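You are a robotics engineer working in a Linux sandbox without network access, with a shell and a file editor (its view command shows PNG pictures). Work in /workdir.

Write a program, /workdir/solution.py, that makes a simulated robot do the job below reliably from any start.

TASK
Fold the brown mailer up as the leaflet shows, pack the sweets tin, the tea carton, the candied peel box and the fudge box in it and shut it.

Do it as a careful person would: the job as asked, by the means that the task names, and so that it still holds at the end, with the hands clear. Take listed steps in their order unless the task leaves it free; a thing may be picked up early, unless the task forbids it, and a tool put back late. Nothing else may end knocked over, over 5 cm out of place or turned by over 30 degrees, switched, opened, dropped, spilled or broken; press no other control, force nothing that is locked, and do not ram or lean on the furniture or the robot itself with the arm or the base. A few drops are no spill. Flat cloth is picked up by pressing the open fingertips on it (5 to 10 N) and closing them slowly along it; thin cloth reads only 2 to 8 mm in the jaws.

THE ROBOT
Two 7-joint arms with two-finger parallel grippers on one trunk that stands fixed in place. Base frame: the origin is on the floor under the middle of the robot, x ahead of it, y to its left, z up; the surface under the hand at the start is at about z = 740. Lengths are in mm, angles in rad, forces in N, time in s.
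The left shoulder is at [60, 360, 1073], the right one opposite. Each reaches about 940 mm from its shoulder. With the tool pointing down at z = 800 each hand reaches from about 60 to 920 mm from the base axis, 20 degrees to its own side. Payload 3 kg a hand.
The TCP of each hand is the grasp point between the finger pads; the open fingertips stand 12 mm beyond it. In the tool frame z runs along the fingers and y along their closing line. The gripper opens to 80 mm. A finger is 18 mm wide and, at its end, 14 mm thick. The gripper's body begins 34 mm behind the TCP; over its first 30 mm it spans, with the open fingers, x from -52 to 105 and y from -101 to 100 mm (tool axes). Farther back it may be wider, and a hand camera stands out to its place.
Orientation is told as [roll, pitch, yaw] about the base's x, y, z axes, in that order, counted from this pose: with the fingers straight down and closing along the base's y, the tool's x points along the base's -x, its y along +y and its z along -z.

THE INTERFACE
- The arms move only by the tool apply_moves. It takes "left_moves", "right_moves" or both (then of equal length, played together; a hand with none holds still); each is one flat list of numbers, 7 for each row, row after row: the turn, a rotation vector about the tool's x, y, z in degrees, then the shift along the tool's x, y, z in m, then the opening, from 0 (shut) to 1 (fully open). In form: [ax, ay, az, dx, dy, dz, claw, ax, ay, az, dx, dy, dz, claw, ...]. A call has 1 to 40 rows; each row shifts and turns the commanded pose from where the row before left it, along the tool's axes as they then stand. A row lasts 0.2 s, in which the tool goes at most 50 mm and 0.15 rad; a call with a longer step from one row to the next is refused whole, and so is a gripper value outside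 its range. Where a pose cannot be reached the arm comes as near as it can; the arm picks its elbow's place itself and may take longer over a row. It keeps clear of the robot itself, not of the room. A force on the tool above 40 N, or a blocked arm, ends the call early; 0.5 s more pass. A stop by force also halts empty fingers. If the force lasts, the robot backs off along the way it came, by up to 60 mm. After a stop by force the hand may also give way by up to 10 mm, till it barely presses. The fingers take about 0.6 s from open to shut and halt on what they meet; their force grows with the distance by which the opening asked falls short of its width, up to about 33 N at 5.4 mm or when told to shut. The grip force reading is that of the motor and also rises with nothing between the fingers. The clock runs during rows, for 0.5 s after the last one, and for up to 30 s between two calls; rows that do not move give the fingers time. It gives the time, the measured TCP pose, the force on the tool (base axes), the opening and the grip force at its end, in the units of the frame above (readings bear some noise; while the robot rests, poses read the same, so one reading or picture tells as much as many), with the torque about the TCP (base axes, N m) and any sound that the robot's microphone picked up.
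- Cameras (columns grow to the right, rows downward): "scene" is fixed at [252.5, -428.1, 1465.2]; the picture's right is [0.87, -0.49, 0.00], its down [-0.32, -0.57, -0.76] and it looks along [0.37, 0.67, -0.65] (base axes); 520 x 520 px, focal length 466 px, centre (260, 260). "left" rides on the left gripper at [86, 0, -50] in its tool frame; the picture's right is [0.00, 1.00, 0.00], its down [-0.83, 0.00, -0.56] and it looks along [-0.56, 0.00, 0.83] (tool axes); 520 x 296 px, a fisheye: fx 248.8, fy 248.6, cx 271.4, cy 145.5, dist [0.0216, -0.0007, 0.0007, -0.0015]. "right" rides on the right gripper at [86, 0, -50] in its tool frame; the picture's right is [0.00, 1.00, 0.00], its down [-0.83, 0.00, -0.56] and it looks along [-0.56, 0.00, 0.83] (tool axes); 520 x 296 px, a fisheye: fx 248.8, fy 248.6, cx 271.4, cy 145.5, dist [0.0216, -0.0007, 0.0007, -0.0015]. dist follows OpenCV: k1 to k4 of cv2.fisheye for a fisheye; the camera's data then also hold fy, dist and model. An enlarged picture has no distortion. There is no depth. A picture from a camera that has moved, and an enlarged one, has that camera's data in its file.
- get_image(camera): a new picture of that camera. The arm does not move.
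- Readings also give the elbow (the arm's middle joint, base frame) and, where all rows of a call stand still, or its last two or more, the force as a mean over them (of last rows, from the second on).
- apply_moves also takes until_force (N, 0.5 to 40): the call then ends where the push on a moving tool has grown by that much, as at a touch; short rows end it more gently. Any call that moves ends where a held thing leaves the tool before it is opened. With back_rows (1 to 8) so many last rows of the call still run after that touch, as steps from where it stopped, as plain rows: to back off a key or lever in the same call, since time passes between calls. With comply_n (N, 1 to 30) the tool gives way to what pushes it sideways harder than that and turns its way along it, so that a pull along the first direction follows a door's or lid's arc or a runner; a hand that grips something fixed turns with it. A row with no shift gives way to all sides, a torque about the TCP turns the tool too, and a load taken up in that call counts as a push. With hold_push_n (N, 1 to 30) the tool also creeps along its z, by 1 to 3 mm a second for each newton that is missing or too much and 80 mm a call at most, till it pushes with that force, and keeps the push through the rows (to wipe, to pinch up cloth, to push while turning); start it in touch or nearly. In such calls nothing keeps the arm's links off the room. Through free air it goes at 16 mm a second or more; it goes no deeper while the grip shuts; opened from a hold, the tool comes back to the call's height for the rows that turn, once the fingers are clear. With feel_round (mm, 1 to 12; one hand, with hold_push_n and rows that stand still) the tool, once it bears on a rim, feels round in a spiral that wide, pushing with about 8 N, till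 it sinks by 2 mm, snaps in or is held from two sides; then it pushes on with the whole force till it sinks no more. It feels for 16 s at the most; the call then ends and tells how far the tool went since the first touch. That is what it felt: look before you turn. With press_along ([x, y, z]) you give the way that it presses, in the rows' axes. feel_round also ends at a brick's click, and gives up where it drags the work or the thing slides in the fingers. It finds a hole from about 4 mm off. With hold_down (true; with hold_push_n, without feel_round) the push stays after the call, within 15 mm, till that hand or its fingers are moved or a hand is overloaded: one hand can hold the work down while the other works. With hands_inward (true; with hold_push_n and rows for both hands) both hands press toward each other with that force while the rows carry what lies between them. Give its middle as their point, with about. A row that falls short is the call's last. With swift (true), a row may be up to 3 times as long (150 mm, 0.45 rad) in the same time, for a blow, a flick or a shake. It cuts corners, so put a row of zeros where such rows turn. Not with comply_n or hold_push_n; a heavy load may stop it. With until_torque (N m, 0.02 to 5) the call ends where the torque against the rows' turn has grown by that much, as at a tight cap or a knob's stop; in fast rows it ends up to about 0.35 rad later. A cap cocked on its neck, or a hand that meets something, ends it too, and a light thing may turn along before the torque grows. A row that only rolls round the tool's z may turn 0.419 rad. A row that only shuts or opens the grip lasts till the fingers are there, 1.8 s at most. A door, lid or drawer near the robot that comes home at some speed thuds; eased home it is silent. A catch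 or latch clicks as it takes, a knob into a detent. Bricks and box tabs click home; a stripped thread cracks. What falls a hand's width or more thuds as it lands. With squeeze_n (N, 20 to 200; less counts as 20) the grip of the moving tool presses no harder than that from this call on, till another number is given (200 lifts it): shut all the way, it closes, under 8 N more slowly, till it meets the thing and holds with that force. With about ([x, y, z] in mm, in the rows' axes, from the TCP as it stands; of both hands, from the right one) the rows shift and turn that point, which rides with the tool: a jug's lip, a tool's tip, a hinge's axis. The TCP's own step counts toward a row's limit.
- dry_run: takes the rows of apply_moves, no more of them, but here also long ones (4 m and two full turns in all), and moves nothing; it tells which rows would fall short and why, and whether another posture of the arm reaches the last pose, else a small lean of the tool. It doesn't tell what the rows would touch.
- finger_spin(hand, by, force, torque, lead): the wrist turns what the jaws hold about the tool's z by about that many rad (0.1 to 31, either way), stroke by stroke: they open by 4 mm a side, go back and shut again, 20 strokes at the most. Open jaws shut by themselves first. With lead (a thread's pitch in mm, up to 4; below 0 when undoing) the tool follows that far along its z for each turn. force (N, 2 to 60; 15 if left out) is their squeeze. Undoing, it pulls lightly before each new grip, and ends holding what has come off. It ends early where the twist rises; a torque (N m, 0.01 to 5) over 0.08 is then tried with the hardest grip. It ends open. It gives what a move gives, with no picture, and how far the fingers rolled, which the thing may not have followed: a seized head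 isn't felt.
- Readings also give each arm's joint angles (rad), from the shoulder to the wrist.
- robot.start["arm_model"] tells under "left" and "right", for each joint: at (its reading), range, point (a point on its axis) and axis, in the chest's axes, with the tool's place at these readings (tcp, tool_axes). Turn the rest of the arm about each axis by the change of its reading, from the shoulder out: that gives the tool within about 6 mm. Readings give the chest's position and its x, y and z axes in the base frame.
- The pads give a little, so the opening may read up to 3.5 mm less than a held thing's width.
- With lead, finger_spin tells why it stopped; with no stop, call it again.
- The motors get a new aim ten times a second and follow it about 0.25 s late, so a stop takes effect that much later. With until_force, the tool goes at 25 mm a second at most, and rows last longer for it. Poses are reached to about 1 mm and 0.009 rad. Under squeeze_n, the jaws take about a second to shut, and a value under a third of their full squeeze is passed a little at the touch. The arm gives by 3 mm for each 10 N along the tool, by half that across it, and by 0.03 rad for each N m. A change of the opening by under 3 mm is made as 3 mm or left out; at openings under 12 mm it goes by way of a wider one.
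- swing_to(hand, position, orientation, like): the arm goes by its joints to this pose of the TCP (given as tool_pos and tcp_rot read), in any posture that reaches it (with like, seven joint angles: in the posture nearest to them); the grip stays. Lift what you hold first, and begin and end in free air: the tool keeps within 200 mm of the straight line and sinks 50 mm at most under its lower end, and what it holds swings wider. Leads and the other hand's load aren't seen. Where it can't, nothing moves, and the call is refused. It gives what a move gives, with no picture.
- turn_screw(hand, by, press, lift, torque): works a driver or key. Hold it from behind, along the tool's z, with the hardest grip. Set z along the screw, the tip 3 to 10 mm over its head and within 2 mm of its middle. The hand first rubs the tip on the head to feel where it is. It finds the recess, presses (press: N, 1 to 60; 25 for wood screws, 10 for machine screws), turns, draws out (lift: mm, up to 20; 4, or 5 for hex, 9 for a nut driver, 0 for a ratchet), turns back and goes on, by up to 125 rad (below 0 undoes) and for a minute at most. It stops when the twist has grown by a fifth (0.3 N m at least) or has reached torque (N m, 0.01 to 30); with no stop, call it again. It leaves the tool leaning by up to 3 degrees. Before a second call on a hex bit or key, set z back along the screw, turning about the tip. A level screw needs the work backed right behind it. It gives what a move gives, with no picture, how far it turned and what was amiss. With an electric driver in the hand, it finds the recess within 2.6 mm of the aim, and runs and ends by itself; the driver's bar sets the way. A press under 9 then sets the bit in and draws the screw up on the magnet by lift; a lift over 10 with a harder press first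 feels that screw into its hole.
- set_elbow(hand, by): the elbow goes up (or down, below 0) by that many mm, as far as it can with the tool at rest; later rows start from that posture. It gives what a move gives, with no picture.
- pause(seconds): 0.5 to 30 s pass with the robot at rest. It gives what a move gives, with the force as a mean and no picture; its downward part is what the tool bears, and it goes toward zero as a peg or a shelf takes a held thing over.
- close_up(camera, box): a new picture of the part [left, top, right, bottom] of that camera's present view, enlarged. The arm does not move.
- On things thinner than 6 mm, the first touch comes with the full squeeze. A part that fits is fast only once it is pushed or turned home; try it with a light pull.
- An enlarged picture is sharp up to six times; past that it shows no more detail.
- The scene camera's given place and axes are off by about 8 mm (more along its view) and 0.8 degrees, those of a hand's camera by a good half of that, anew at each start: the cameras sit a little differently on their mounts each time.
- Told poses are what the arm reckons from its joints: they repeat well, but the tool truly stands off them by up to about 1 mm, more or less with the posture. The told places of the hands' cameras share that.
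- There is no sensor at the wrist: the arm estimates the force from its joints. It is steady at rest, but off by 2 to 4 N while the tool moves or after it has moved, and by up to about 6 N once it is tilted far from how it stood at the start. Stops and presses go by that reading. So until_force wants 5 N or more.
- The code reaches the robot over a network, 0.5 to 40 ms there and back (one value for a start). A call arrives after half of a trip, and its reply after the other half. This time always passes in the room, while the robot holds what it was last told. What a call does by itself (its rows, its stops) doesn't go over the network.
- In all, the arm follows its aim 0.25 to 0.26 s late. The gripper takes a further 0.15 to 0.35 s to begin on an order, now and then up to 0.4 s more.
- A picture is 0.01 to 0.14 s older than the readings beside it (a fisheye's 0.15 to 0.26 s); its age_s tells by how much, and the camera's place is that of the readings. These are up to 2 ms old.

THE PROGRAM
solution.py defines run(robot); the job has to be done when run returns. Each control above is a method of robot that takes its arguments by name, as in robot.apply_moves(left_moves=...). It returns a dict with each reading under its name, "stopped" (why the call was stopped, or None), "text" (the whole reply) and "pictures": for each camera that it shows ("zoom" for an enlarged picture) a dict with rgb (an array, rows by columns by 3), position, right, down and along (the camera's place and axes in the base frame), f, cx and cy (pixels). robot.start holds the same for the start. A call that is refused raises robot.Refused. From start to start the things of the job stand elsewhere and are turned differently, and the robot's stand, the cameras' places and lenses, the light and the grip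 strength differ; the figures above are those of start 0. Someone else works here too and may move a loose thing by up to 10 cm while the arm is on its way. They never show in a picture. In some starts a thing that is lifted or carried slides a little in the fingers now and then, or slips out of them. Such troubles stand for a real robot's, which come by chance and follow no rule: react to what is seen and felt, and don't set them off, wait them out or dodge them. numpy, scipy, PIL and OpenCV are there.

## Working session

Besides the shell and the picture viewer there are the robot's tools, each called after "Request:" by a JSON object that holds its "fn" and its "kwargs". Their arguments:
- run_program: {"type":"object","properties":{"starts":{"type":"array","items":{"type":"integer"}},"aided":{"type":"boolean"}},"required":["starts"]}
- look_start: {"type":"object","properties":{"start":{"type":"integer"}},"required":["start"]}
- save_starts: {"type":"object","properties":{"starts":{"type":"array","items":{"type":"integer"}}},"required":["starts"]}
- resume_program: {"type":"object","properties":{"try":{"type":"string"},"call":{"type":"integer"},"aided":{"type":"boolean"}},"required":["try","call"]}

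Start 0 reads:
clock: 0.0
left_tool_pos: [339.5, 445.7, 1069.0]
left_tcp_rot: [0.002, 0.0, 0.0]
left_force: [0.0, 0.0, 0.0]
left_ft_torque: [0.0, 0.0, 0.0]
left_opening: 80.0
left_gripper_force: 0.0
left_joint angles: [-0.204, -0.852, -0.084, 2.803, -0.07, 1.189, -0.234]
left_elbow: [-121.1, 330.0, 1343.0]
right_tool_pos: [406.2, 59.5, 1051.9]
right_tcp_rot: [0.0, 0.0, -0.002]
right_force: [0.0, 0.0, 0.0]
right_ft_torque: [0.0, 0.0, 0.0]
right_opening: 80.0
right_gripper_force: 0.1
right_joint angles: [0.792, 0.009, 0.089, 2.11, 0.0, 1.025, 0.881]
right_elbow: [114.0, -294.0, 1388.1]
chest position: [-0.2, -0.0, 1073.0]
chest axes: [[1.0, 0.0, 0.0], [0.0, 1.0, 0.0], [0.0, 0.0, 1.0]]
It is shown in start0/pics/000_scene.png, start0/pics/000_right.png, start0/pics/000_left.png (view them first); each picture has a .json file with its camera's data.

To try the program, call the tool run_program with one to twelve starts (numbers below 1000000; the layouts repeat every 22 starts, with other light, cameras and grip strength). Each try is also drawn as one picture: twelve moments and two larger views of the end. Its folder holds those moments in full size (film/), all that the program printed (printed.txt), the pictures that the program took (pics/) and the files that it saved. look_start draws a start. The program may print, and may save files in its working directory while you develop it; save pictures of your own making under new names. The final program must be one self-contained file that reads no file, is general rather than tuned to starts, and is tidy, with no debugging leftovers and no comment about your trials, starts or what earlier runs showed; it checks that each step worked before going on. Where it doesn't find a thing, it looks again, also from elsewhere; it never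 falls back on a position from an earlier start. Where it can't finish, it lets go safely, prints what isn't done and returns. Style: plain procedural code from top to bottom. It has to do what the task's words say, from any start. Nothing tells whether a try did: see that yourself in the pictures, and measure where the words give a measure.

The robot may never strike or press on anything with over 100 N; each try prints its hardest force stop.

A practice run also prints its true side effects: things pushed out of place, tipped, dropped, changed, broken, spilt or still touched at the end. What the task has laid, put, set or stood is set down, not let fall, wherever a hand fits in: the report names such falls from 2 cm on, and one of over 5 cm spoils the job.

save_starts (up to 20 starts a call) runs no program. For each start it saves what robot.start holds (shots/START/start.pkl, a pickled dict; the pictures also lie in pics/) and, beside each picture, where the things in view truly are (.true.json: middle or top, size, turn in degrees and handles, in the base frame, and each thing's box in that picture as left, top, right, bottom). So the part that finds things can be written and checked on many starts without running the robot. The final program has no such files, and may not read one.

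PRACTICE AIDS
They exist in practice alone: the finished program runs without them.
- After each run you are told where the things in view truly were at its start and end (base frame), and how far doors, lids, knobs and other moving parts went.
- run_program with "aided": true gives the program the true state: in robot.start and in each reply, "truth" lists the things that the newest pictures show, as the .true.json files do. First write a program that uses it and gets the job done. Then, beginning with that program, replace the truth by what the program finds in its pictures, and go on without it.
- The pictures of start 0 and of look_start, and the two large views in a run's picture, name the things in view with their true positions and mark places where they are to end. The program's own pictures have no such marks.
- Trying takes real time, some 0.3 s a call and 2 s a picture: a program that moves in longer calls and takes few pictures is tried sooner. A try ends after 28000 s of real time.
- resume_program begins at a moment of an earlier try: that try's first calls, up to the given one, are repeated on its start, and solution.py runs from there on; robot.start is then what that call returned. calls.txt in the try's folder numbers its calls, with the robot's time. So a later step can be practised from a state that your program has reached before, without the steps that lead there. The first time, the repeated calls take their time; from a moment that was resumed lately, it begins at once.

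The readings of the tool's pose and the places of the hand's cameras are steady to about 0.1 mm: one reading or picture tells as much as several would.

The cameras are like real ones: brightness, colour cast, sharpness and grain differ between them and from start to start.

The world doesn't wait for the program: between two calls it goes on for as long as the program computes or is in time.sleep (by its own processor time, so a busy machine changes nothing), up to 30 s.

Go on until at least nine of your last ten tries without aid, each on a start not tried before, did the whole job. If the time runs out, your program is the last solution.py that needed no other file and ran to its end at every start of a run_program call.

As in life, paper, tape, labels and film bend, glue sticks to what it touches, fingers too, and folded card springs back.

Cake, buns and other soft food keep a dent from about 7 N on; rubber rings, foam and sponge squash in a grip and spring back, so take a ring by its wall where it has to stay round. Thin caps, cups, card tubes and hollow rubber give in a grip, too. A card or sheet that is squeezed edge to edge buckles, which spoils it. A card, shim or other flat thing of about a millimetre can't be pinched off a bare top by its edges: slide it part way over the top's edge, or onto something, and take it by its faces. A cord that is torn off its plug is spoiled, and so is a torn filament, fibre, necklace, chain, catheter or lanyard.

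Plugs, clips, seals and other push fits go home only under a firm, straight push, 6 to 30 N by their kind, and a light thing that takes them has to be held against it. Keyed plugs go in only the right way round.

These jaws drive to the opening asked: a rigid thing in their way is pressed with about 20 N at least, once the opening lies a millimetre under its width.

```bash
cd /workdir; ls -laR . | head -50; cat start0/pics/*.json; nproc; free -g; python3 -c "import sys; print(sys.version)"; pip list 2>/dev/null | head -50
```

```text
.:
total 16
drwxr-xr-x  4 agent agent 4096 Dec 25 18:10 .
drwxr-xr-x 22 root  root  4096 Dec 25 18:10 ..
drwxr-xr-x  2 agent agent 4096 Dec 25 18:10 pics
drwxr-xr-x  3 agent agent 4096 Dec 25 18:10 start0

./pics:
total 8
drwxr-xr-x 2 agent agent 4096 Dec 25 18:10 .
drwxr-xr-x 4 agent agent 4096 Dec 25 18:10 ..

./start0:
total 12
drwxr-xr-x 3 agent agent 4096 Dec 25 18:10 .
drwxr-xr-x 4 agent agent 4096 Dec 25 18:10 ..
drwxr-xr-x 2 agent agent 4096 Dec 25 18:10 pics

./start0/pics:
total 808
drwxr-xr-x 2 agent agent   4096 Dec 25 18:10 .
drwxr-xr-x 3 agent agent   4096 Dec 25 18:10 ..
-rw-r--r-- 1 agent agent    270 Jan  1  1970 000_left.json
-rw-r--r-- 1 agent agent 214998 Jan  1  1970 000_left.png
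-rw-r--r-- 1 agent agent    269 Jan  1  1970 000_right.json
-rw-r--r-- 1 agent agent 218977 Jan  1  1970 000_right.png
-rw-r--r-- 1 agent agent    197 Jan  1  1970 000_scene.json
-rw-r--r-- 1 agent agent 368473 Jan  1  1970 000_scene.png
{"position": [252.2, 445.0, 1119.8], "right": [0.0006, 1.0, 0.0023], "down": [0.8265, -0.0018, 0.5629], "along": [0.5629, 0.0015, -0.8265], "f": 248.8, "cx": 271.4, "cy": 145.5, "fy": 248.6, "dist": [0.0216, -0.0007, 0.0007, -0.0015], "model": "fisheye", "age_s": 0.158}{"position": [319.5, 61.8, 1101.9], "right": [0.0013, 1.0, 0.0003], "down": [0.827, -0.0012, 0.5621], "along": [0.5621, -0.0005, -0.8271], "f": 248.8, "cx": 271.4, "cy": 145.5, "fy": 248.6, "dist": [0.0216, -0.0007, 0.0007, -0.0015], "model": "fisheye", "age_s": 0.196}{"position": [252.5, -428.1, 1465.2], "right": [0.8735, -0.4869, 0.0], "down": [-0.3154, -0.5658, -0.7618], "along": [0.3709, 0.6654, -0.6478], "f": 465.9, "cx": 260.0, "cy": 260.0, "age_s": 0.049}2
               total        used        free      shared  buff/cache   available
Mem:               3           0           3           0           0           3
Swap:              0           0           0
3.13.15 (main, Aug  5 2026, 12:25:43) [GCC 15.3.0]
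```

View /workdir/start0/pics/000_scene.png

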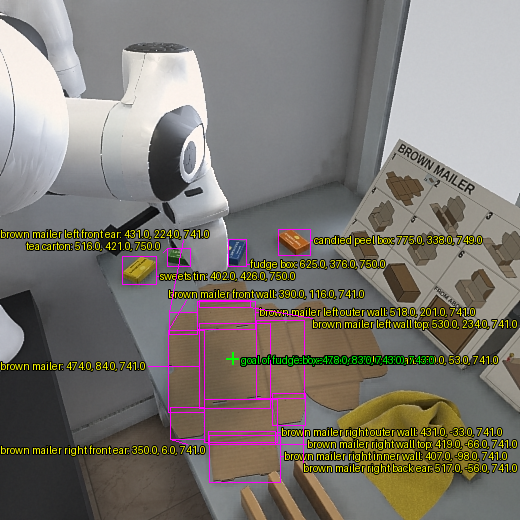

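View /workdir/start0/pics/000_right.png

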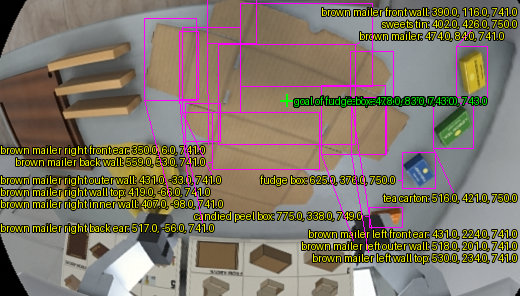

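View /workdir/start0/pics/000_left.png

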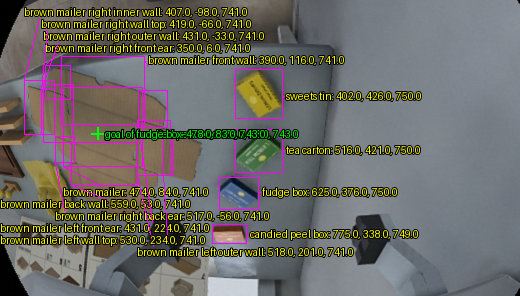

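Request:
{"fn": "save_starts", "kwargs": {"starts": [0,1,2,3,4,5,6,7,8,9,10,11,12,13,14,15,16,17,18,19]}}

```text
shots/0: start.pkl, pics/000_scene.true.json, pics/000_right.true.json, pics/000_left.true.json
shots/1: start.pkl, pics/000_scene.true.json, pics/000_right.true.json, pics/000_left.true.json
shots/2: start.pkl, pics/000_scene.true.json, pics/000_right.true.json, pics/000_left.true.json
shots/3: start.pkl, pics/000_scene.true.json, pics/000_right.true.json, pics/000_left.true.json
shots/4: start.pkl, pics/000_scene.true.json, pics/000_right.true.json, pics/000_left.true.json
shots/5: start.pkl, pics/000_scene.true.json, pics/000_right.true.json, pics/000_left.true.json
shots/6: start.pkl, pics/000_scene.true.json, pics/000_right.true.json, pics/000_left.true.json
shots/7: start.pkl, pics/000_scene.true.json, pics/000_right.true.json, pics/000_left.true.json
shots/8: start.pkl, pics/000_scene.true.json, pics/000_right.true.json, pics/000_left.true.json
shots/9: start.pkl, pics/000_scene.true.json, pics/000_right.true.json, pics/000_left.true.json
shots/10: start.pkl, pics/000_scene.true.json, pics/000_right.true.json, pics/000_left.true.json
shots/11: start.pkl, pics/000_scene.true.json, pics/000_right.true.json, pics/000_left.true.json
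shots/12: start.pkl, pics/000_scene.true.json, pics/000_right.true.json, pics/000_left.true.json
shots/13: start.pkl, pics/000_scene.true.json, pics/000_right.true.json, pics/000_left.true.json
shots/14: start.pkl, pics/000_scene.true.json, pics/000_right.true.json, pics/000_left.true.json
shots/15: start.pkl, pics/000_scene.true.json, pics/000_right.true.json, pics/000_left.true.json
shots/16: start.pkl, pics/000_scene.true.json, pics/000_right.true.json, pics/000_left.true.json
shots/17: start.pkl, pics/000_scene.true.json, pics/000_right.true.json, pics/000_left.true.json
shots/18: start.pkl, pics/000_scene.true.json, pics/000_right.true.json, pics/000_left.true.json
shots/19: start.pkl, pics/000_scene.true.json, pics/000_right.true.json, pics/000_left.true.json
```

```bash
cd /workdir; cat > solution.py <<'EOF'
def run(robot):
    print({k:v for k,v in robot.start.items() if k not in ('pictures',)})
    r = robot.close_up(camera="scene", box=[340,130,520,370])
    r = robot.close_up(camera="scene", box=[370,135,470,235])
    r = robot.close_up(camera="scene", box=[430,170,520,260])
    r = robot.close_up(camera="scene", box=[350,200,450,300])
    r = robot.close_up(camera="scene", box=[420,230,520,350])
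    r = robot.close_up(camera="scene", box=[150,260,400,500])
    print(r['text'])
    print(dir(robot))
EOF
python3 -c "import numpy, scipy, cv2, PIL; print(numpy.__version__, scipy.__version__, cv2.__version__)"; python3 -c "import matplotlib"; python3 -c "import mujoco"
```

```text
2.3.5 1.16.1 4.12.0Traceback (most recent call last):
  File "<string>", line 1, in <module>
    import matplotlib
ModuleNotFoundError: No module named 'matplotlib'
```

Request:
{"fn": "run_program", "kwargs": {"starts": [0], "aided": true}}

```text
start 0: the program ran to its end; ended at 0 s after 6 calls; force stops 0; side effects: none; picture: runs/002_start0/film.png
truly, at the start (base frame, mm): brown mailer middle [474.0, 84.0, 741.0], turned -110.0 degrees; sweets tin middle [402.0, 426.0, 750.0], turned -148.0 degrees; brown mailer inside top [478.0, 83.0, 743.0], turned -110.0 degrees; tea carton middle [516.0, 421.0, 750.0], turned -43.0 degrees; candied peel box middle [775.0, 338.0, 749.0], turned -84.0 degrees; fudge box middle [625.0, 376.0, 750.0], turned 46.0 degrees; brown mailer front wall middle [390.0, 116.0, 741.0], turned to 0.0 degrees (shut 90.0, open 0.0); brown mailer right front ear middle [350.0, 6.0, 741.0], turned to -0.0 degrees (shut 90.0, open 0.0); brown mailer right outer wall middle [431.0, -33.0, 741.0], turned to -0.0 degrees (shut 90.0, open 0.0); brown mailer right wall top middle [419.0, -66.0, 741.0], turned to 0.0 degrees (shut 90.0, open 0.0); brown mailer back wall middle [559.0, 53.0, 741.0], turned to -0.0 degrees (shut 90.0, open 0.0); brown mailer right inner wall middle [407.0, -98.0, 741.0], turned to 0.0 degrees (shut 90.0, open 0.0); brown mailer right back ear middle [517.0, -56.0, 741.0], turned to 0.0 degrees (shut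 90.0, open 0.0); brown mailer left front ear middle [431.0, 224.0, 741.0], turned to -0.0 degrees (shut 90.0, open 0.0); brown mailer left outer wall middle [518.0, 201.0, 741.0], turned to -0.0 degrees (shut 90.0, open 0.0); brown mailer left wall top middle [530.0, 234.0, 741.0], turned to 0.0 degrees (shut 90.0, open 0.0)
truly, at the end (base frame, mm): brown mailer middle [474.0, 84.0, 741.0], turned -110.0 degrees; sweets tin middle [402.0, 426.0, 750.0], turned -148.0 degrees; brown mailer inside top [478.0, 83.0, 743.0], turned -110.0 degrees; tea carton middle [516.0, 421.0, 750.0], turned -43.0 degrees; candied peel box middle [775.0, 338.0, 749.0], turned -84.0 degrees; fudge box middle [625.0, 376.0, 750.0], turned 46.0 degrees; brown mailer front wall middle [390.0, 116.0, 741.0], turned to 0.0 degrees (shut 90.0, open 0.0); brown mailer right front ear middle [350.0, 6.0, 741.0], turned to -0.0 degrees (shut 90.0, open 0.0); brown mailer right outer wall middle [431.0, -33.0, 741.0], turned to -0.0 degrees (shut 90.0, open 0.0); brown mailer right wall top middle [419.0, -66.0, 741.0], turned to 0.0 degrees (shut 90.0, open 0.0); brown mailer back wall middle [559.0, 53.0, 741.0], turned to -0.0 degrees (shut 90.0, open 0.0); brown mailer right inner wall middle [407.0, -98.0, 741.0], turned to 0.0 degrees (shut 90.0, open 0.0); brown mailer right back ear middle [517.0, -56.0, 741.0], turned to 0.0 degrees (shut 90.0, open 0.0); brown mailer left front ear middle [431.0, 224.0, 741.0], turned to -0.0 degrees (shut 90.0, open 0.0); brown mailer left outer wall middle [518.0, 201.0, 741.0], turned to -0.0 degrees (shut 90.0, open 0.0); brown mailer left wall top middle [530.0, 234.0, 741.0], turned to 0.0 degrees (shut 90.0, open 0.0)
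truly, parts that move: brown mailer front wall turns from 90 (shut) to 0 (open) degrees: 0 at the start, 0 to 0 on the way, 0 at the end; brown mailer right front ear turns from 90 (shut) to 0 (open) degrees: -0 at the start, -0 to -0 on the way, -0 at the end; brown mailer right outer wall turns from 90 (shut) to 0 (open) degrees: -0 at the start, -0 to -0 on the way, -0 at the end; brown mailer right wall top turns from 90 (shut) to 0 (open) degrees: 0 at the start, 0 to 0 on the way, 0 at the end; brown mailer back wall turns from 90 (shut) to 0 (open) degrees: -0 at the start, -0 to -0 on the way, -0 at the end; brown mailer right inner wall turns from 90 (shut) to 0 (open) degrees: 0 at the start, 0 to 0 on the way, 0 at the end; brown mailer right back ear turns from 90 (shut) to 0 (open) degrees: 0 at the start, 0 to 0 on the way, 0 at the end; brown mailer left front ear turns from 90 (shut) to 0 (open) degrees: -0 at the start, -0 to -0 on the way, -0 at the end
 [420.0, 200.0, 741.0], 'now': -0.0, 'shut_open': [90.0, 0.0]}, {'name': 'brown mailer left outer wall', 'centre': [518.0, 201.0, 741.0], 'moves': 'turns', 'axis': [0.94, -0.35, 0.0], 'pivot': [507.0, 172.0, 741.0], 'now': -0.0, 'shut_open': [90.0, 0.0]}, {'name': 'brown mailer left wall top', 'centre': [530.0, 234.0, 741.0], 'moves': 'turns', 'axis': [0.94, -0.35, 0.0], 'pivot': [529.0, 231.0, 741.0], 'now': 0.0, 'shut_open': [90.0, 0.0]}], 'arm_model': {'left': {'at': [-0.2042, -0.85172, -0.08447, 2.80387, -0.07034, 1.18787, -0.23422], 'range': [[-2.86234, 2.86234], [-1.72788, 1.72788], [-2.86234, 2.86234], [0.10472, 3.03687], [-2.86234, 2.86234], [-0.57596, 3.12414], [-3.64774, 2.07694]], 'point': [[60.0, 360.0, 0.0], [60.0, 360.0, 0.0], [-172.8, 311.8, 208.1], [-121.2, 329.6, 270.0], [253.9, 424.9,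 203.1], [253.9, 424.9, 203.1], [339.5, 445.5, 96.2]], 'axis': [[0.0, 0.0, -1.0], [-0.2027, 0.9792, 0.0], [0.7368, 0.1526, -0.6586], [-0.2564, 0.9645, -0.0634], [-0.9025, -0.2154, 0.3729], [-0.2315, 0.9728, 0.0017], [-0.0003, -0.0019, 1.0]], 'slides': [False, False, False, False, False, False, False], 'tcp': [339.6, 445.7, -3.8], 'tool_axes': [[-1.0, 0.0006, -0.0003], [0.0006, 1.0, 0.0019], [0.0003, 0.0019, -1.0]]}, 'right': {'at': [0.79238, 0.00855, 0.08831, 2.10975, -0.00035, 1.02398, 0.88226], 'range': [[-2.86234, 2.86234], [-1.72788, 1.72788], [-2.86234, 2.86234], [0.10472, 3.03687], [-2.86234, 2.86234], [-0.57596, 3.12414], [-3.64774, 2.07694]], 'point': [[60.0, -360.0, 0.0], [60.0, -360.0, 0.0], [61.9, -358.1, 316.0], [114.4, -294.5, 315.3], [350.4, -8.4, 185.9], [350.4, -8.4, 185.9], [406.3, 59.4, 78.8]], 'axis': [[0.0, 0.0, 1.0], [-0.712, 0.7021, 0.0], [0.006, 0.0061, 1.0], [-0.7712, 0.6366, 0.0008], [0.5433, 0.6588, -0.5205], [-0.7713, 0.6365, 0.0005], [-0.0008, -0.0001, -1.0]], 'slides': [False, False, False, False, False, False, False], 'tcp': [406.2, 59.4, -21.2], 'tool_axes': [[-1.0, 0.0013, 0.0008], [0.0013, 1.0, -0.0001], [-0.0008, -0.0001, -1.0]]}}}
2.08 times; it has an f, cx and cy of its own
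['Refused', '__class__', '__delattr__', '__dict__', '__dir__', '__doc__', '__eq__', '__firstlineno__', '__format__', '__ge__', '__getattr__', '__getattribute__', '__getstate__', '__gt__', '__hash__', '__init__', '__init_subclass__', '__le__', '__lt__', '__module__', '__ne__', '__new__', '__reduce__', '__reduce_ex__', '__repr__', '__setattr__', '__sizeof__', '__static_attributes__', '__str__', '__subclasshook__', '__weakref__', '_answer', '_n', 'start']
```

```bash
cd /workdir; python3 -c "import mujoco; print(mujoco.__version__)"; ls -R runs | head -40; cat shots/0/pics/000_scene.true.json; echo; cat runs/002_start0/printed.txt | head -c 1500; cat runs/002_start0/calls.txt
```

```text
3.10.0
runs:
002_start0

runs/002_start0:
calls.txt
film
film.png
pics
printed.txt
solution.py

runs/002_start0/film:
00_0s.png
01_0s.png
02_0s.png
03_0s.png
04_0s.png
05_0s.png
06_0s.png
07_0s.png
08_0s.png
09_0s.png
10_0s.png
11_0s.png

runs/002_start0/pics:
000_left.json
000_left.png
000_right.json
000_right.png
000_scene.json
000_scene.png
001_zoom.json
001_zoom.png
002_zoom.json
002_zoom.png
003_zoom.json
003_zoom.png
004_zoom.json
004_zoom.png
{"time_s": 0.0, "things": [{"name": "brown mailer", "centre": [474.0, 84.0, 741.0], "size": [186.0, 118.0, 3.0], "yaw": -110.0, "tilt": 0, "foot_top_z": [740.0, 743.0], "box": [199, 323, 270, 408]}, {"name": "sweets tin", "centre": [402.0, 426.0, 750.0], "size": [70.0, 46.0, 20.0], "yaw": -148.0, "tilt": 0, "foot_top_z": [740.0, 760.0], "box": [122, 256, 156, 284]}, {"name": "brown mailer inside", "top": [478.0, 83.0, 743.0], "size": [142.0, 91.0], "yaw": -110.0}, {"name": "tea carton", "centre": [516.0, 421.0, 750.0], "size": [76.0, 46.0, 20.0], "yaw": -43.0, "tilt": 0, "foot_top_z": [740.0, 760.0], "box": [167, 248, 190, 266]}, {"name": "candied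 peel box", "centre": [775.0, 338.0, 749.0], "size": [76.0, 44.0, 19.0], "yaw": -84.0, "tilt": 0, "foot_top_z": [740.0, 759.0], "box": [278, 229, 310, 255]}, {"name": "fudge box", "centre": [625.0, 376.0, 750.0], "size": [72.0, 44.0, 20.0], "yaw": 46.0, "tilt": 0, "foot_top_z": [740.0, 760.0], "box": [228, 239, 246, 266]}, {"name": "brown mailer front wall", "centre": [390.0, 116.0, 741.0], "moves": "turns", "axis": [0.35, 0.94, 0.0], "pivot": [419.0, 105.0, 741.0], "now": 0.0, "shut_open": [90.0, 0.0], "box": [168, 330, 204, 412]}, {"name": "brown mailer right front ear", "centre": [350.0, 6.0, 741.0], "handles": [[347.0, -14.0, 741.0]], "moves": "turns", "axis": [-0.94, 0.35, 0.0], "pivot": [357.0, 32.0, 741.0], "now": -0.0, "shut_open": [90.0, 0.0], "box": [170, 407, 204, 439]}, {"name": "brown mailer right outer wall", "centre": [431.0, -33.0, 741.0], "moves": "turns", "axis": [-0.94, 0.35, 0.0], "pivot": [442.0, -3.0, 741.0], "now": -0.0, "shut_open": [90.0, 0.0], "box": [204, 399, 277, 442]}, {"name": "brown mailer right wall top", "centre": [419.0, -66.0, 741.0], "moves": "turns", "axis": [-0.94, 0.35, 0.0], "pivot": [420.0, -62.0, 741.0], "now": 0.0, "shut_open": [90.0, 0.0], "box": [208, 431, 275, 444]}, {"name": "brown mailer back wall", "centre": [559.0, 53.0, 741.0], "moves": "turns", "axis": [-0.35, -0.94, 0.0], "pivot": [530.0, 64.0, 741.0], "now": -0.0, "shut_open": [90.0, 0.0], "box": [256, 320, 304, 398]}, {"name": "brown mailer right inner wall", "centre": [407.0, -98.0, 741.0], "handles": [[398.0, -120.0, 741.0]], "moves": "turns", "axis": [-0.94, 0.35, 0.0], "pivot": [417.0, -69.0, 741.0], "now": 0.0, "shut_open": [90.0, 0.0], "box": [209, 435, 280, 482]}, {"name": "brown mailer right back ear", "centre": [517.0, -56.0, 741.0], "handles": [[506.0, -74.0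, 741.0]], "moves": "turns", "axis": [-0.94, 0.35, 0.0], "pivot": [528.0, -32.0, 741.0], "now": 0.0, "shut_open": [90.0, 0.0], "box": [272, 393, 305, 425]}, {"name": "brown mailer left front ear", "centre": [431.0, 224.0, 741.0], "handles": [[442.0, 242.0, 741.0]], "moves": "turns", "axis": [0.94, -0.35, 0.0], "pivot": [420.0, 200.0, 741.0], "now": -0.0, "shut_open": [90.0, 0.0], "box": [169, 312, 197, 334]}, {"name": "brown mailer left outer wall", "centre": [518.0, 201.0, 741.0], "moves": "turns", "axis": [0.94, -0.35, 0.0], "pivot": [507.0, 172.0, 741.0], "now": -0.0, "shut_open": [90.0, 0.0], "box": [197, 301, 255, 329]}, {"name": "brown mailer left wall top", "centre": [530.0, 234.0, 741.0], "moves": "turns", "axis": [0.94, -0.35, 0.0], "pivot": [529.0, 231.0, 741.0], "now": 0.0, "shut_open": [90.0, 0.0], "box": [199, 300, 250, 307]}]}
{'stopped': None, 'text': 'clock: 0.0\nleft_tool_pos: [339.5, 445.7, 1069.0]\nleft_tcp_rot: [0.002, 0.0, 0.0]\nleft_force: [0.0, 0.0, 0.0]\nleft_ft_torque: [0.0, 0.0, 0.0]\nleft_opening: 80.0\nleft_gripper_force: 0.0\nleft_joint angles: [-0.204, -0.852, -0.084, 2.803, -0.07, 1.189, -0.234]\nleft_elbow: [-121.1, 330.0, 1343.0]\nright_tool_pos: [406.2, 59.5, 1051.9]\nright_tcp_rot: [0.0, 0.0, -0.002]\nright_force: [0.0, 0.0, 0.0]\nright_ft_torque: [0.0, 0.0, 0.0]\nright_opening: 80.0\nright_gripper_force: 0.1\nright_joint angles: [0.792, 0.009, 0.089, 2.11, 0.0, 1.025, 0.881]\nright_elbow: [114.0, -294.0, 1388.1]\nchest position: [-0.2, -0.0, 1073.0]\nchest axes: [[1.0, 0.0, 0.0], [0.0, 1.0, 0.0], [0.0, 0.0, 1.0]]', 'clock': 0.0, 'left_tool_pos': [339.5, 445.7, 1069.0], 'left_tcp_rot': [0.002, 0.0, 0.0], 'left_force': [0.0, 0.0, 0.0], 'left_ft_torque': [0.0, 0.0, 0.0], 'left_opening': 80.0, 'left_gripper_force': 0.0, 'left_joint angles':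 [-0.204, -0.852, -0.084, 2.803, -0.07, 1.189, -0.234], 'left_elbow': [-121.1, 330.0, 1343.0], 'right_tool_pos': [406.2, 59.5, 1051.9], 'right_tcp_rot': [0.0, 0.0, -0.002], 'right_force': [0.0, 0.0, 0.0], 'right_ft_torque': [0.0, 0.0, 0.0], 'right_opening': 80.0, 'right_gripper_force': 0.1, 'right_joint angles': [0.792, 0.009, 0.089, 2.11, 0.0, 1.025, 0.881], 'right_elbow': [114.0, -294.0, 1388.1], 'chest position': [-0.2, -0.0, 1073.0], 'chest axes': [[1.0, 0.0, 0.0], [0.0, 1.0, 0.0], [0.0, 0.0, 1.0]], 'truth': [{'name': 'brown mailer', 'centre1 0.0 s close_up
2 0.0 s close_up
3 0.0 s close_up
4 0.1 s close_up
5 0.1 s close_up
6 0.1 s close_up
```

```bash
cd /workdir; ls runs/002_start0/pics; python3 -c "
from PIL import Image
import glob
for f in sorted(glob.glob('runs/002_start0/pics/*.png')): print(f, Image.open(f).size)
print(Image.open('runs/002_start0/film.png').size, Image.open('runs/002_start0/film/00_0s.png').size)
"
```

```text
000_left.json
000_left.png
000_right.json
000_right.png
000_scene.json
000_scene.png
001_zoom.json
001_zoom.png
002_zoom.json
002_zoom.png
003_zoom.json
003_zoom.png
004_zoom.json
004_zoom.png
005_zoom.json
005_zoom.png
006_zoom.json
006_zoom.png
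runs/002_start0/pics/000_left.png (520, 296)
runs/002_start0/pics/000_right.png (520, 296)
runs/002_start0/pics/000_scene.png (520, 520)
runs/002_start0/pics/001_zoom.png (520, 520)
runs/002_start0/pics/002_zoom.png (520, 520)
runs/002_start0/pics/003_zoom.png (520, 520)
runs/002_start0/pics/004_zoom.png (520, 520)
runs/002_start0/pics/005_zoom.png (520, 520)
runs/002_start0/pics/006_zoom.png (520, 520)
(1280, 1000) (640, 400)
```

View /workdir/runs/002_start0/pics/001_zoom.png

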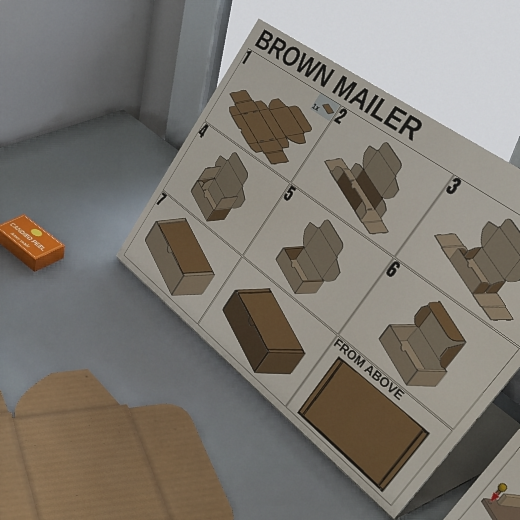

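View /workdir/runs/002_start0/film.png

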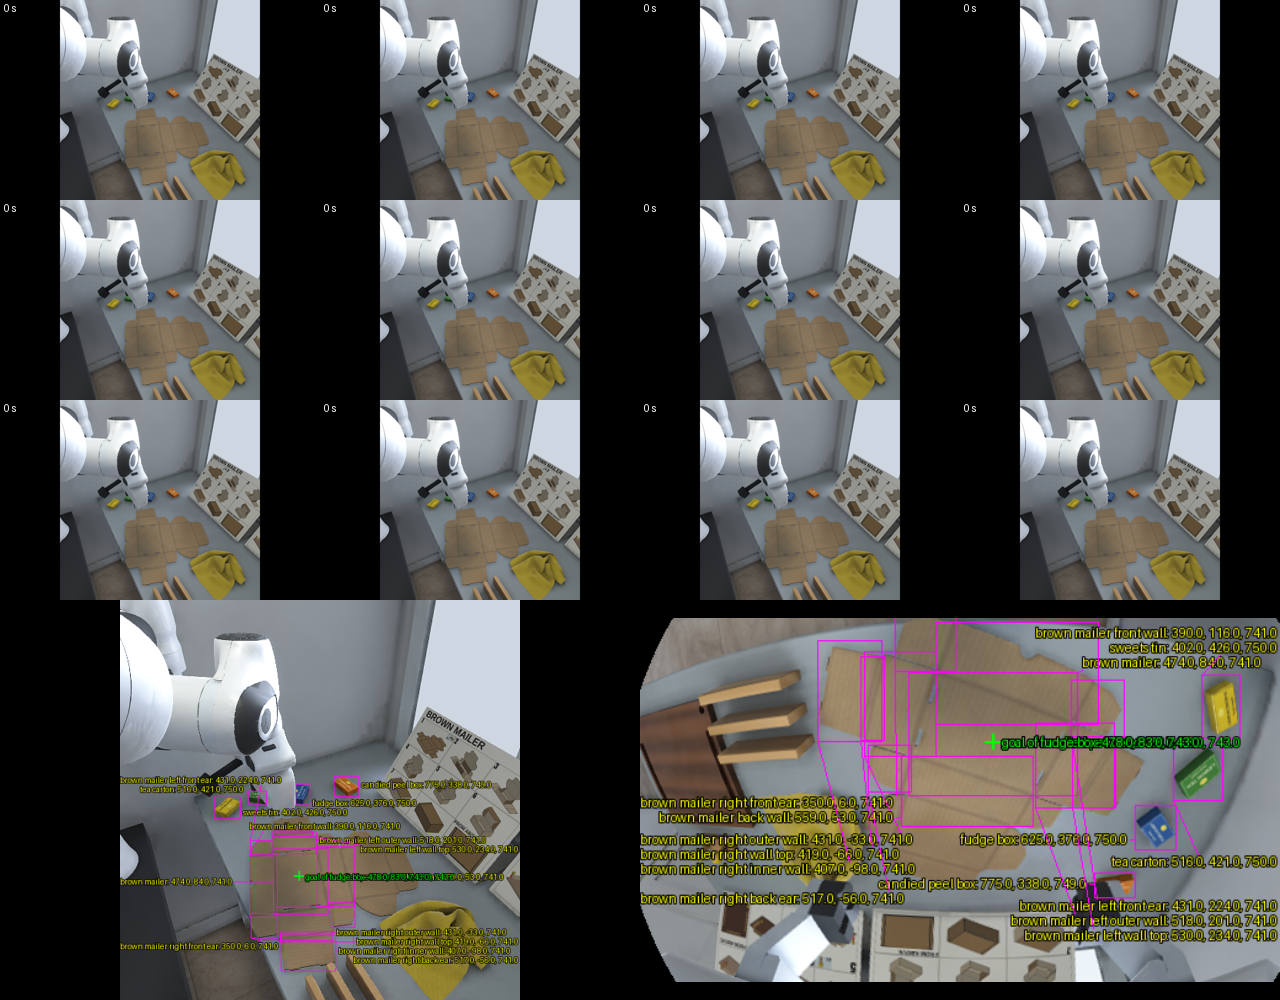

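```bash
cd /workdir; python3 -c "
import pickle, numpy as np
from PIL import Image, ImageDraw
for part in range(2):
    M=Image.new('RGB',(520*4,520*3))
    for k in range(10):
        i=part*10+k
        s=pickle.load(open(f'shots/{i}/start.pkl','rb'))
        im=Image.fromarray(s['pictures']['scene']['rgb'])
        ImageDraw.Draw(im).text((5,5),str(i),fill=(255,0,0))
        M.paste(im,((k%4)*520,(k//4)*520))
    M.save(f'pics/mont{part}.png')
import json
for i in range(20):
    s=pickle.load(open(f'shots/{i}/start.pkl','rb'))
    T={}
    for c in ['scene','left','right']:
        for t in json.load(open(f'shots/{i}/pics/000_{c}.true.json'))['things']:
            T[t['name']]=t
    print(i, s['left_tool_pos'], s['right_tool_pos'], s['chest position'], s['pictures']['scene']['position'])
    for n,t in T.items():
        if 'size' in t: print('   ',n,t.get('centre',t.get('top')),t['size'],t['yaw'])
"
```

```text
0 [339.5, 445.7, 1069.0] [406.2, 59.5, 1051.9] [-0.2, -0.0, 1073.0] [ 252.5 -428.1 1465.2]
    brown mailer [474.0, 84.0, 741.0] [186.0, 118.0, 3.0] -110.0
    sweets tin [402.0, 426.0, 750.0] [70.0, 46.0, 20.0] -148.0
    brown mailer inside [478.0, 83.0, 743.0] [142.0, 91.0] -110.0
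    tea carton [516.0, 421.0, 750.0] [76.0, 46.0, 20.0] -43.0
    candied peel box [775.0, 338.0, 749.0] [76.0, 44.0, 19.0] -84.0
    fudge box [625.0, 376.0, 750.0] [72.0, 44.0, 20.0] 46.0
1 [267.1, 405.7, 1065.3] [483.1, 48.7, 1040.6] [0.1, 0.0, 1073.1] [ 330.8  266.9 1758.5]
    brown mailer [434.0, 127.0, 741.0] [186.0, 118.0, 3.0] -100.0
    sweets tin [633.0, 286.0, 750.0] [70.0, 46.0, 20.0] -161.0
    brown mailer inside [438.0, 126.0, 743.0] [142.0, 91.0] -100.0
    tea carton [424.0, 451.0, 750.0] [76.0, 46.0, 20.0] 10.0
    candied peel box [514.0, 452.0, 749.0] [76.0, 44.0, 19.0] -110.0
    fudge box [674.0, 453.0, 750.0] [72.0, 44.0, 20.0] 148.0
2 [464.8, 486.7, 1045.2] [582.6, 6.3, 1077.3] [-0.1, -0.1, 1073.0] [ 432.6 -427.9 1356.4]
    brown mailer [563.0, 153.0, 741.0] [186.0, 118.0, 3.0] -95.0
    sweets tin [544.0, 437.0, 750.0] [70.0, 46.0, 20.0] -1.0
    brown mailer inside [567.0, 153.0, 743.0] [142.0, 91.0] -95.0
    tea carton [644.0, 496.0, 750.0] [76.0, 46.0, 20.0] 43.0
    candied peel box [753.0, 469.0, 749.0] [76.0, 44.0, 19.0] 83.0
    fudge box [745.0, 365.0, 750.0] [72.0, 44.0, 20.0] 179.0
    holder side [567.0, -185.0, 766.0] [150.0, 14.0, 52.0] -90.0
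3 [423.9, 447.8, 1050.6] [478.7, 79.5, 1008.2] [-0.2, -0.0, 1073.0] [ 181.1 -597.7 1474. ]
    brown mailer [483.0, 257.0, 741.0] [186.0, 118.0, 3.0] -78.0
    sweets tin [398.0, 614.0, 750.0] [70.0, 46.0, 20.0] 36.0
    brown mailer inside [487.0, 257.0, 743.0] [142.0, 91.0] -78.0
    tea carton [526.0, 605.0, 750.0] [76.0, 46.0, 20.0] -81.0
    candied peel box [636.0, 611.0, 749.0] [76.0, 44.0, 19.0] 126.0
    fudge box [610.0, 477.0, 750.0] [72.0, 44.0, 20.0] 104.0
    holder side [375.0, -85.0, 766.0] [150.0, 14.0, 52.0] -90.0
4 [349.8, 436.9, 1066.9] [523.8, 9.1, 1062.6] [-0.0, -0.0, 1073.2] [ 637.1 -473.  1436.8]
    brown mailer [512.0, 138.0, 741.0] [186.0, 118.0, 3.0] -94.0
    sweets tin [727.0, 327.0, 750.0] [70.0, 46.0, 20.0] 27.0
    brown mailer inside [516.0, 138.0, 743.0] [142.0, 91.0] -94.0
    tea carton [656.0, 502.0, 750.0] [76.0, 46.0, 20.0] -172.0
    candied peel box [506.0, 443.0, 749.0] [76.0, 44.0, 19.0] -76.0
    fudge box [786.0, 435.0, 750.0] [72.0, 44.0, 20.0] 158.0
    holder side [475.0, -185.0, 766.0] [150.0, 14.0, 52.0] -90.0
5 [381.5, 479.4, 999.6] [478.9, 73.8, 985.0] [-0.0, 0.1, 1072.7] [  120.2 -1572.2  1960.8]
    brown mailer [518.0, 119.0, 741.0] [186.0, 118.0, 3.0] -86.0
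    sweets tin [437.0, 539.0, 750.0] [70.0, 46.0, 20.0] -26.0
    brown mailer inside [522.0, 119.0, 743.0] [142.0, 91.0] -86.0
    tea carton [450.0, 412.0, 750.0] [76.0, 46.0, 20.0] 154.0
    candied peel box [604.0, 364.0, 749.0] [76.0, 44.0, 19.0] 148.0
    fudge box [546.0, 528.0, 750.0] [72.0, 44.0, 20.0] 145.0
6 [310.7, 466.2, 1083.1] [476.6, 91.9, 1019.9] [0.1, 0.0, 1073.2] [ 310.  -433.2 1384.9]
    brown mailer [497.0, 153.0, 741.0] [186.0, 118.0, 3.0] -37.0
    sweets tin [428.0, 394.0, 750.0] [70.0, 46.0, 20.0] 53.0
    brown mailer inside [500.0, 156.0, 743.0] [142.0, 91.0] -37.0
    tea carton [401.0, 521.0, 750.0] [76.0, 46.0, 20.0] 87.0
    candied peel box [532.0, 490.0, 749.0] [76.0, 44.0, 19.0] -78.0
    fudge box [650.0, 528.0, 750.0] [72.0, 44.0, 20.0] -11.0
7 [384.0, 407.7, 1007.0] [485.3, 15.9, 1071.1] [-0.1, -0.0, 1073.1] [ 574.9 -308.9 1603.3]
    brown mailer [670.0, 107.0, 741.0] [186.0, 118.0, 3.0] 20.0
    sweets tin [487.0, 434.0, 750.0] [70.0, 46.0, 20.0] 136.0
    brown mailer inside [668.0, 111.0, 743.0] [142.0, 91.0] 20.0
    tea carton [794.0, 498.0, 750.0] [76.0, 46.0, 20.0] 18.0
    candied peel box [626.0, 461.0, 749.0] [76.0, 44.0, 19.0] -33.0
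    fudge box [758.0, 399.0, 750.0] [72.0, 44.0, 20.0] -88.0
    holder side [475.0, -235.0, 766.0] [150.0, 14.0, 52.0] -90.0
8 [378.1, 412.2, 1043.0] [483.5, 38.5, 978.1] [-0.1, 0.0, 1073.1] [ 424.7  291.8 1764. ]
    brown mailer [485.0, 157.0, 741.0] [186.0, 118.0, 3.0] -102.0
    sweets tin [551.0, 457.0, 750.0] [70.0, 46.0, 20.0] -47.0
    brown mailer inside [489.0, 156.0, 743.0] [142.0, 91.0] -102.0
    tea carton [676.0, 316.0, 750.0] [76.0, 46.0, 20.0] -123.0
    candied peel box [775.0, 293.0, 749.0] [76.0, 44.0, 19.0] 22.0
    fudge box [714.0, 434.0, 750.0] [72.0, 44.0, 20.0] -126.0
9 [410.8, 424.3, 994.1] [479.4, 73.8, 979.5] [0.1, -0.0, 1072.9] [ 341.2 -524.1 1325.2]
    brown mailer [408.0, 125.0, 741.0] [186.0, 118.0, 3.0] -118.0
    sweets tin [452.0, 483.0, 750.0] [70.0, 46.0, 20.0] 135.0
    brown mailer inside [411.0, 123.0, 743.0] [142.0, 91.0] -118.0
    tea carton [575.0, 464.0, 750.0] [76.0, 46.0, 20.0] 3.0
    candied peel box [614.0, 247.0, 749.0] [76.0, 44.0, 19.0] -63.0
    fudge box [474.0, 391.0, 750.0] [72.0, 44.0, 20.0] 156.0
10 [402.3, 389.4, 992.0] [407.4, 47.6, 1065.7] [-0.1, 0.1, 1073.2] [ 206.  -691.7 1696. ]
    brown mailer [486.0, 70.0, 741.0] [186.0, 118.0, 3.0] -111.0
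    sweets tin [458.0, 418.0, 750.0] [70.0, 46.0, 20.0] -6.0
    brown mailer inside [490.0, 68.0, 743.0] [142.0, 91.0] -111.0
    tea carton [593.0, 450.0, 750.0] [76.0, 46.0, 20.0] -167.0
    candied peel box [608.0, 344.0, 749.0] [76.0, 44.0, 19.0] 64.0
    fudge box [752.0, 388.0, 750.0] [72.0, 44.0, 20.0] 167.0
11 [350.5, 436.5, 1081.4] [481.4, 60.8, 998.9] [-0.1, -0.0, 1073.2] [ 312.  -398.8 1534.1]
    brown mailer [373.0, 152.0, 741.0] [186.0, 118.0, 3.0] -101.0
    sweets tin [634.0, 483.0, 750.0] [70.0, 46.0, 20.0] -75.0
    brown mailer inside [377.0, 152.0, 743.0] [142.0, 91.0] -101.0
    tea carton [682.0, 384.0, 750.0] [76.0, 46.0, 20.0] -118.0
    candied peel box [470.0, 471.0, 749.0] [76.0, 44.0, 19.0] 93.0
    fudge box [543.0, 373.0, 750.0] [72.0, 44.0, 20.0] 20.0
12 [556.3, 19.3, 978.9] [494.1, -471.3, 1019.9] [-0.1, 0.0, 1072.9] [ 462.1   84.3 2096.9]
    brown mailer [552.0, -346.0, 741.0] [186.0, 118.0, 3.0] -137.0
    sweets tin [700.0, -66.0, 750.0] [70.0, 46.0, 20.0] 157.0
    brown mailer inside [555.0, -349.0, 743.0] [142.0, 91.0] -137.0
    tea carton [766.0, 4.0, 750.0] [76.0, 46.0, 20.0] -50.0
    candied peel box [863.0, -293.0, 749.0] [76.0, 44.0, 19.0] 97.0
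    fudge box [846.0, -113.0, 750.0] [72.0, 44.0, 20.0] -148.0
    holder side [305.0, -567.0, 766.0] [150.0, 14.0, 52.0] -135.0
13 [308.8, 478.6, 1023.7] [524.2, 84.3, 980.9] [-0.1, 0.2, 1073.1] [ 289.9  348.7 1770.1]
    brown mailer [443.0, 171.0, 741.0] [186.0, 118.0, 3.0] -153.0
    sweets tin [317.0, 517.0, 750.0] [70.0, 46.0, 20.0] -66.0
    brown mailer inside [445.0, 168.0, 743.0] [142.0, 91.0] -153.0
    tea carton [555.0, 521.0, 750.0] [76.0, 46.0, 20.0] 147.0
    candied peel box [560.0, 403.0, 749.0] [76.0, 44.0, 19.0] 128.0
    fudge box [401.0, 422.0, 750.0] [72.0, 44.0, 20.0] -80.0
14 [359.1, 375.6, 1059.4] [408.7, 37.1, 1076.4] [-0.1, -0.1, 1072.9] [  15.8 -687.9 1490.8]
    brown mailer [468.0, 124.0, 741.0] [186.0, 118.0, 3.0] -109.0
    sweets tin [412.0, 448.0, 750.0] [70.0, 46.0, 20.0] -130.0
    brown mailer inside [472.0, 122.0, 743.0] [142.0, 91.0] -109.0
    tea carton [711.0, 418.0, 750.0] [76.0, 46.0, 20.0] -86.0
    candied peel box [599.0, 446.0, 749.0] [76.0, 44.0, 19.0] 144.0
    fudge box [690.0, 531.0, 750.0] [72.0, 44.0, 20.0] 75.0
15 [265.9, 406.1, 1082.0] [515.7, 88.3, 984.7] [-0.1, 0.0, 1073.1] [ 303.8  346.5 1747.9]
    brown mailer [418.0, 155.0, 741.0] [186.0, 118.0, 3.0] -92.0
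    sweets tin [337.0, 406.0, 750.0] [70.0, 46.0, 20.0] -115.0
    brown mailer inside [422.0, 155.0, 743.0] [142.0, 91.0] -92.0
    tea carton [447.0, 463.0, 750.0] [76.0, 46.0, 20.0] 132.0
    candied peel box [666.0, 384.0, 749.0] [76.0, 44.0, 19.0] 106.0
    fudge box [552.0, 399.0, 750.0] [72.0, 44.0, 20.0] -94.0
16 [657.4, 130.8, 992.6] [544.5, -384.0, 1043.8] [0.0, 0.0, 1073.2] [  94.2 -608.1 1531.3]
    brown mailer [589.0, -349.0, 741.0] [186.0, 118.0, 3.0] -165.0
    sweets tin [840.0, -138.0, 750.0] [70.0, 46.0, 20.0] -135.0
    brown mailer inside [590.0, -353.0, 743.0] [142.0, 91.0] -165.0
    tea carton [869.0, -42.0, 750.0] [76.0, 46.0, 20.0] 133.0
    candied peel box [749.0, -11.0, 749.0] [76.0, 44.0, 19.0] -108.0
    fudge box [843.0, -251.0, 750.0] [72.0, 44.0, 20.0] 144.0
17 [361.4, 414.3, 1019.2] [485.1, 15.1, 1028.6] [-0.1, -0.0, 1073.1] [ 126.8 -951.4 1868.2]
    brown mailer [440.0, 164.0, 741.0] [186.0, 118.0, 3.0] -101.0
    sweets tin [428.0, 457.0, 750.0] [70.0, 46.0, 20.0] 76.0
    brown mailer inside [444.0, 163.0, 743.0] [142.0, 91.0] -101.0
    tea carton [628.0, 462.0, 750.0] [76.0, 46.0, 20.0] -138.0
    candied peel box [612.0, 355.0, 749.0] [76.0, 44.0, 19.0] 176.0
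    fudge box [756.0, 414.0, 750.0] [72.0, 44.0, 20.0] -176.0
18 [361.6, 431.0, 1081.3] [485.0, 11.0, 1041.9] [-0.1, -0.0, 1073.0] [ 413.6  259.8 1753.6]
    brown mailer [535.0, 90.0, 741.0] [186.0, 118.0, 3.0] -72.0
    sweets tin [402.0, 455.0, 750.0] [70.0, 46.0, 20.0] -6.0
    brown mailer inside [539.0, 91.0, 743.0] [142.0, 91.0] -72.0
    tea carton [414.0, 338.0, 750.0] [76.0, 46.0, 20.0] -155.0
    candied peel box [592.0, 313.0, 749.0] [76.0, 44.0, 19.0] -103.0
    fudge box [697.0, 381.0, 750.0] [72.0, 44.0, 20.0] -148.0
    holder side [467.0, -235.0, 766.0] [150.0, 14.0, 52.0] -90.0
19 [406.6, 474.1, 1082.1] [481.2, 57.5, 1022.3] [-0.1, -0.1, 1073.0] [ 323.1 -473.  1398.7]
    brown mailer [514.0, 139.0, 741.0] [186.0, 118.0, 3.0] -127.0
    sweets tin [491.0, 375.0, 750.0] [70.0, 46.0, 20.0] 162.0
    brown mailer inside [517.0, 136.0, 743.0] [142.0, 91.0] -127.0
    tea carton [506.0, 478.0, 750.0] [76.0, 46.0, 20.0] -90.0
    candied peel box [650.0, 467.0, 749.0] [76.0, 44.0, 19.0] -75.0
    fudge box [769.0, 449.0, 750.0] [72.0, 44.0, 20.0] 81.0
```

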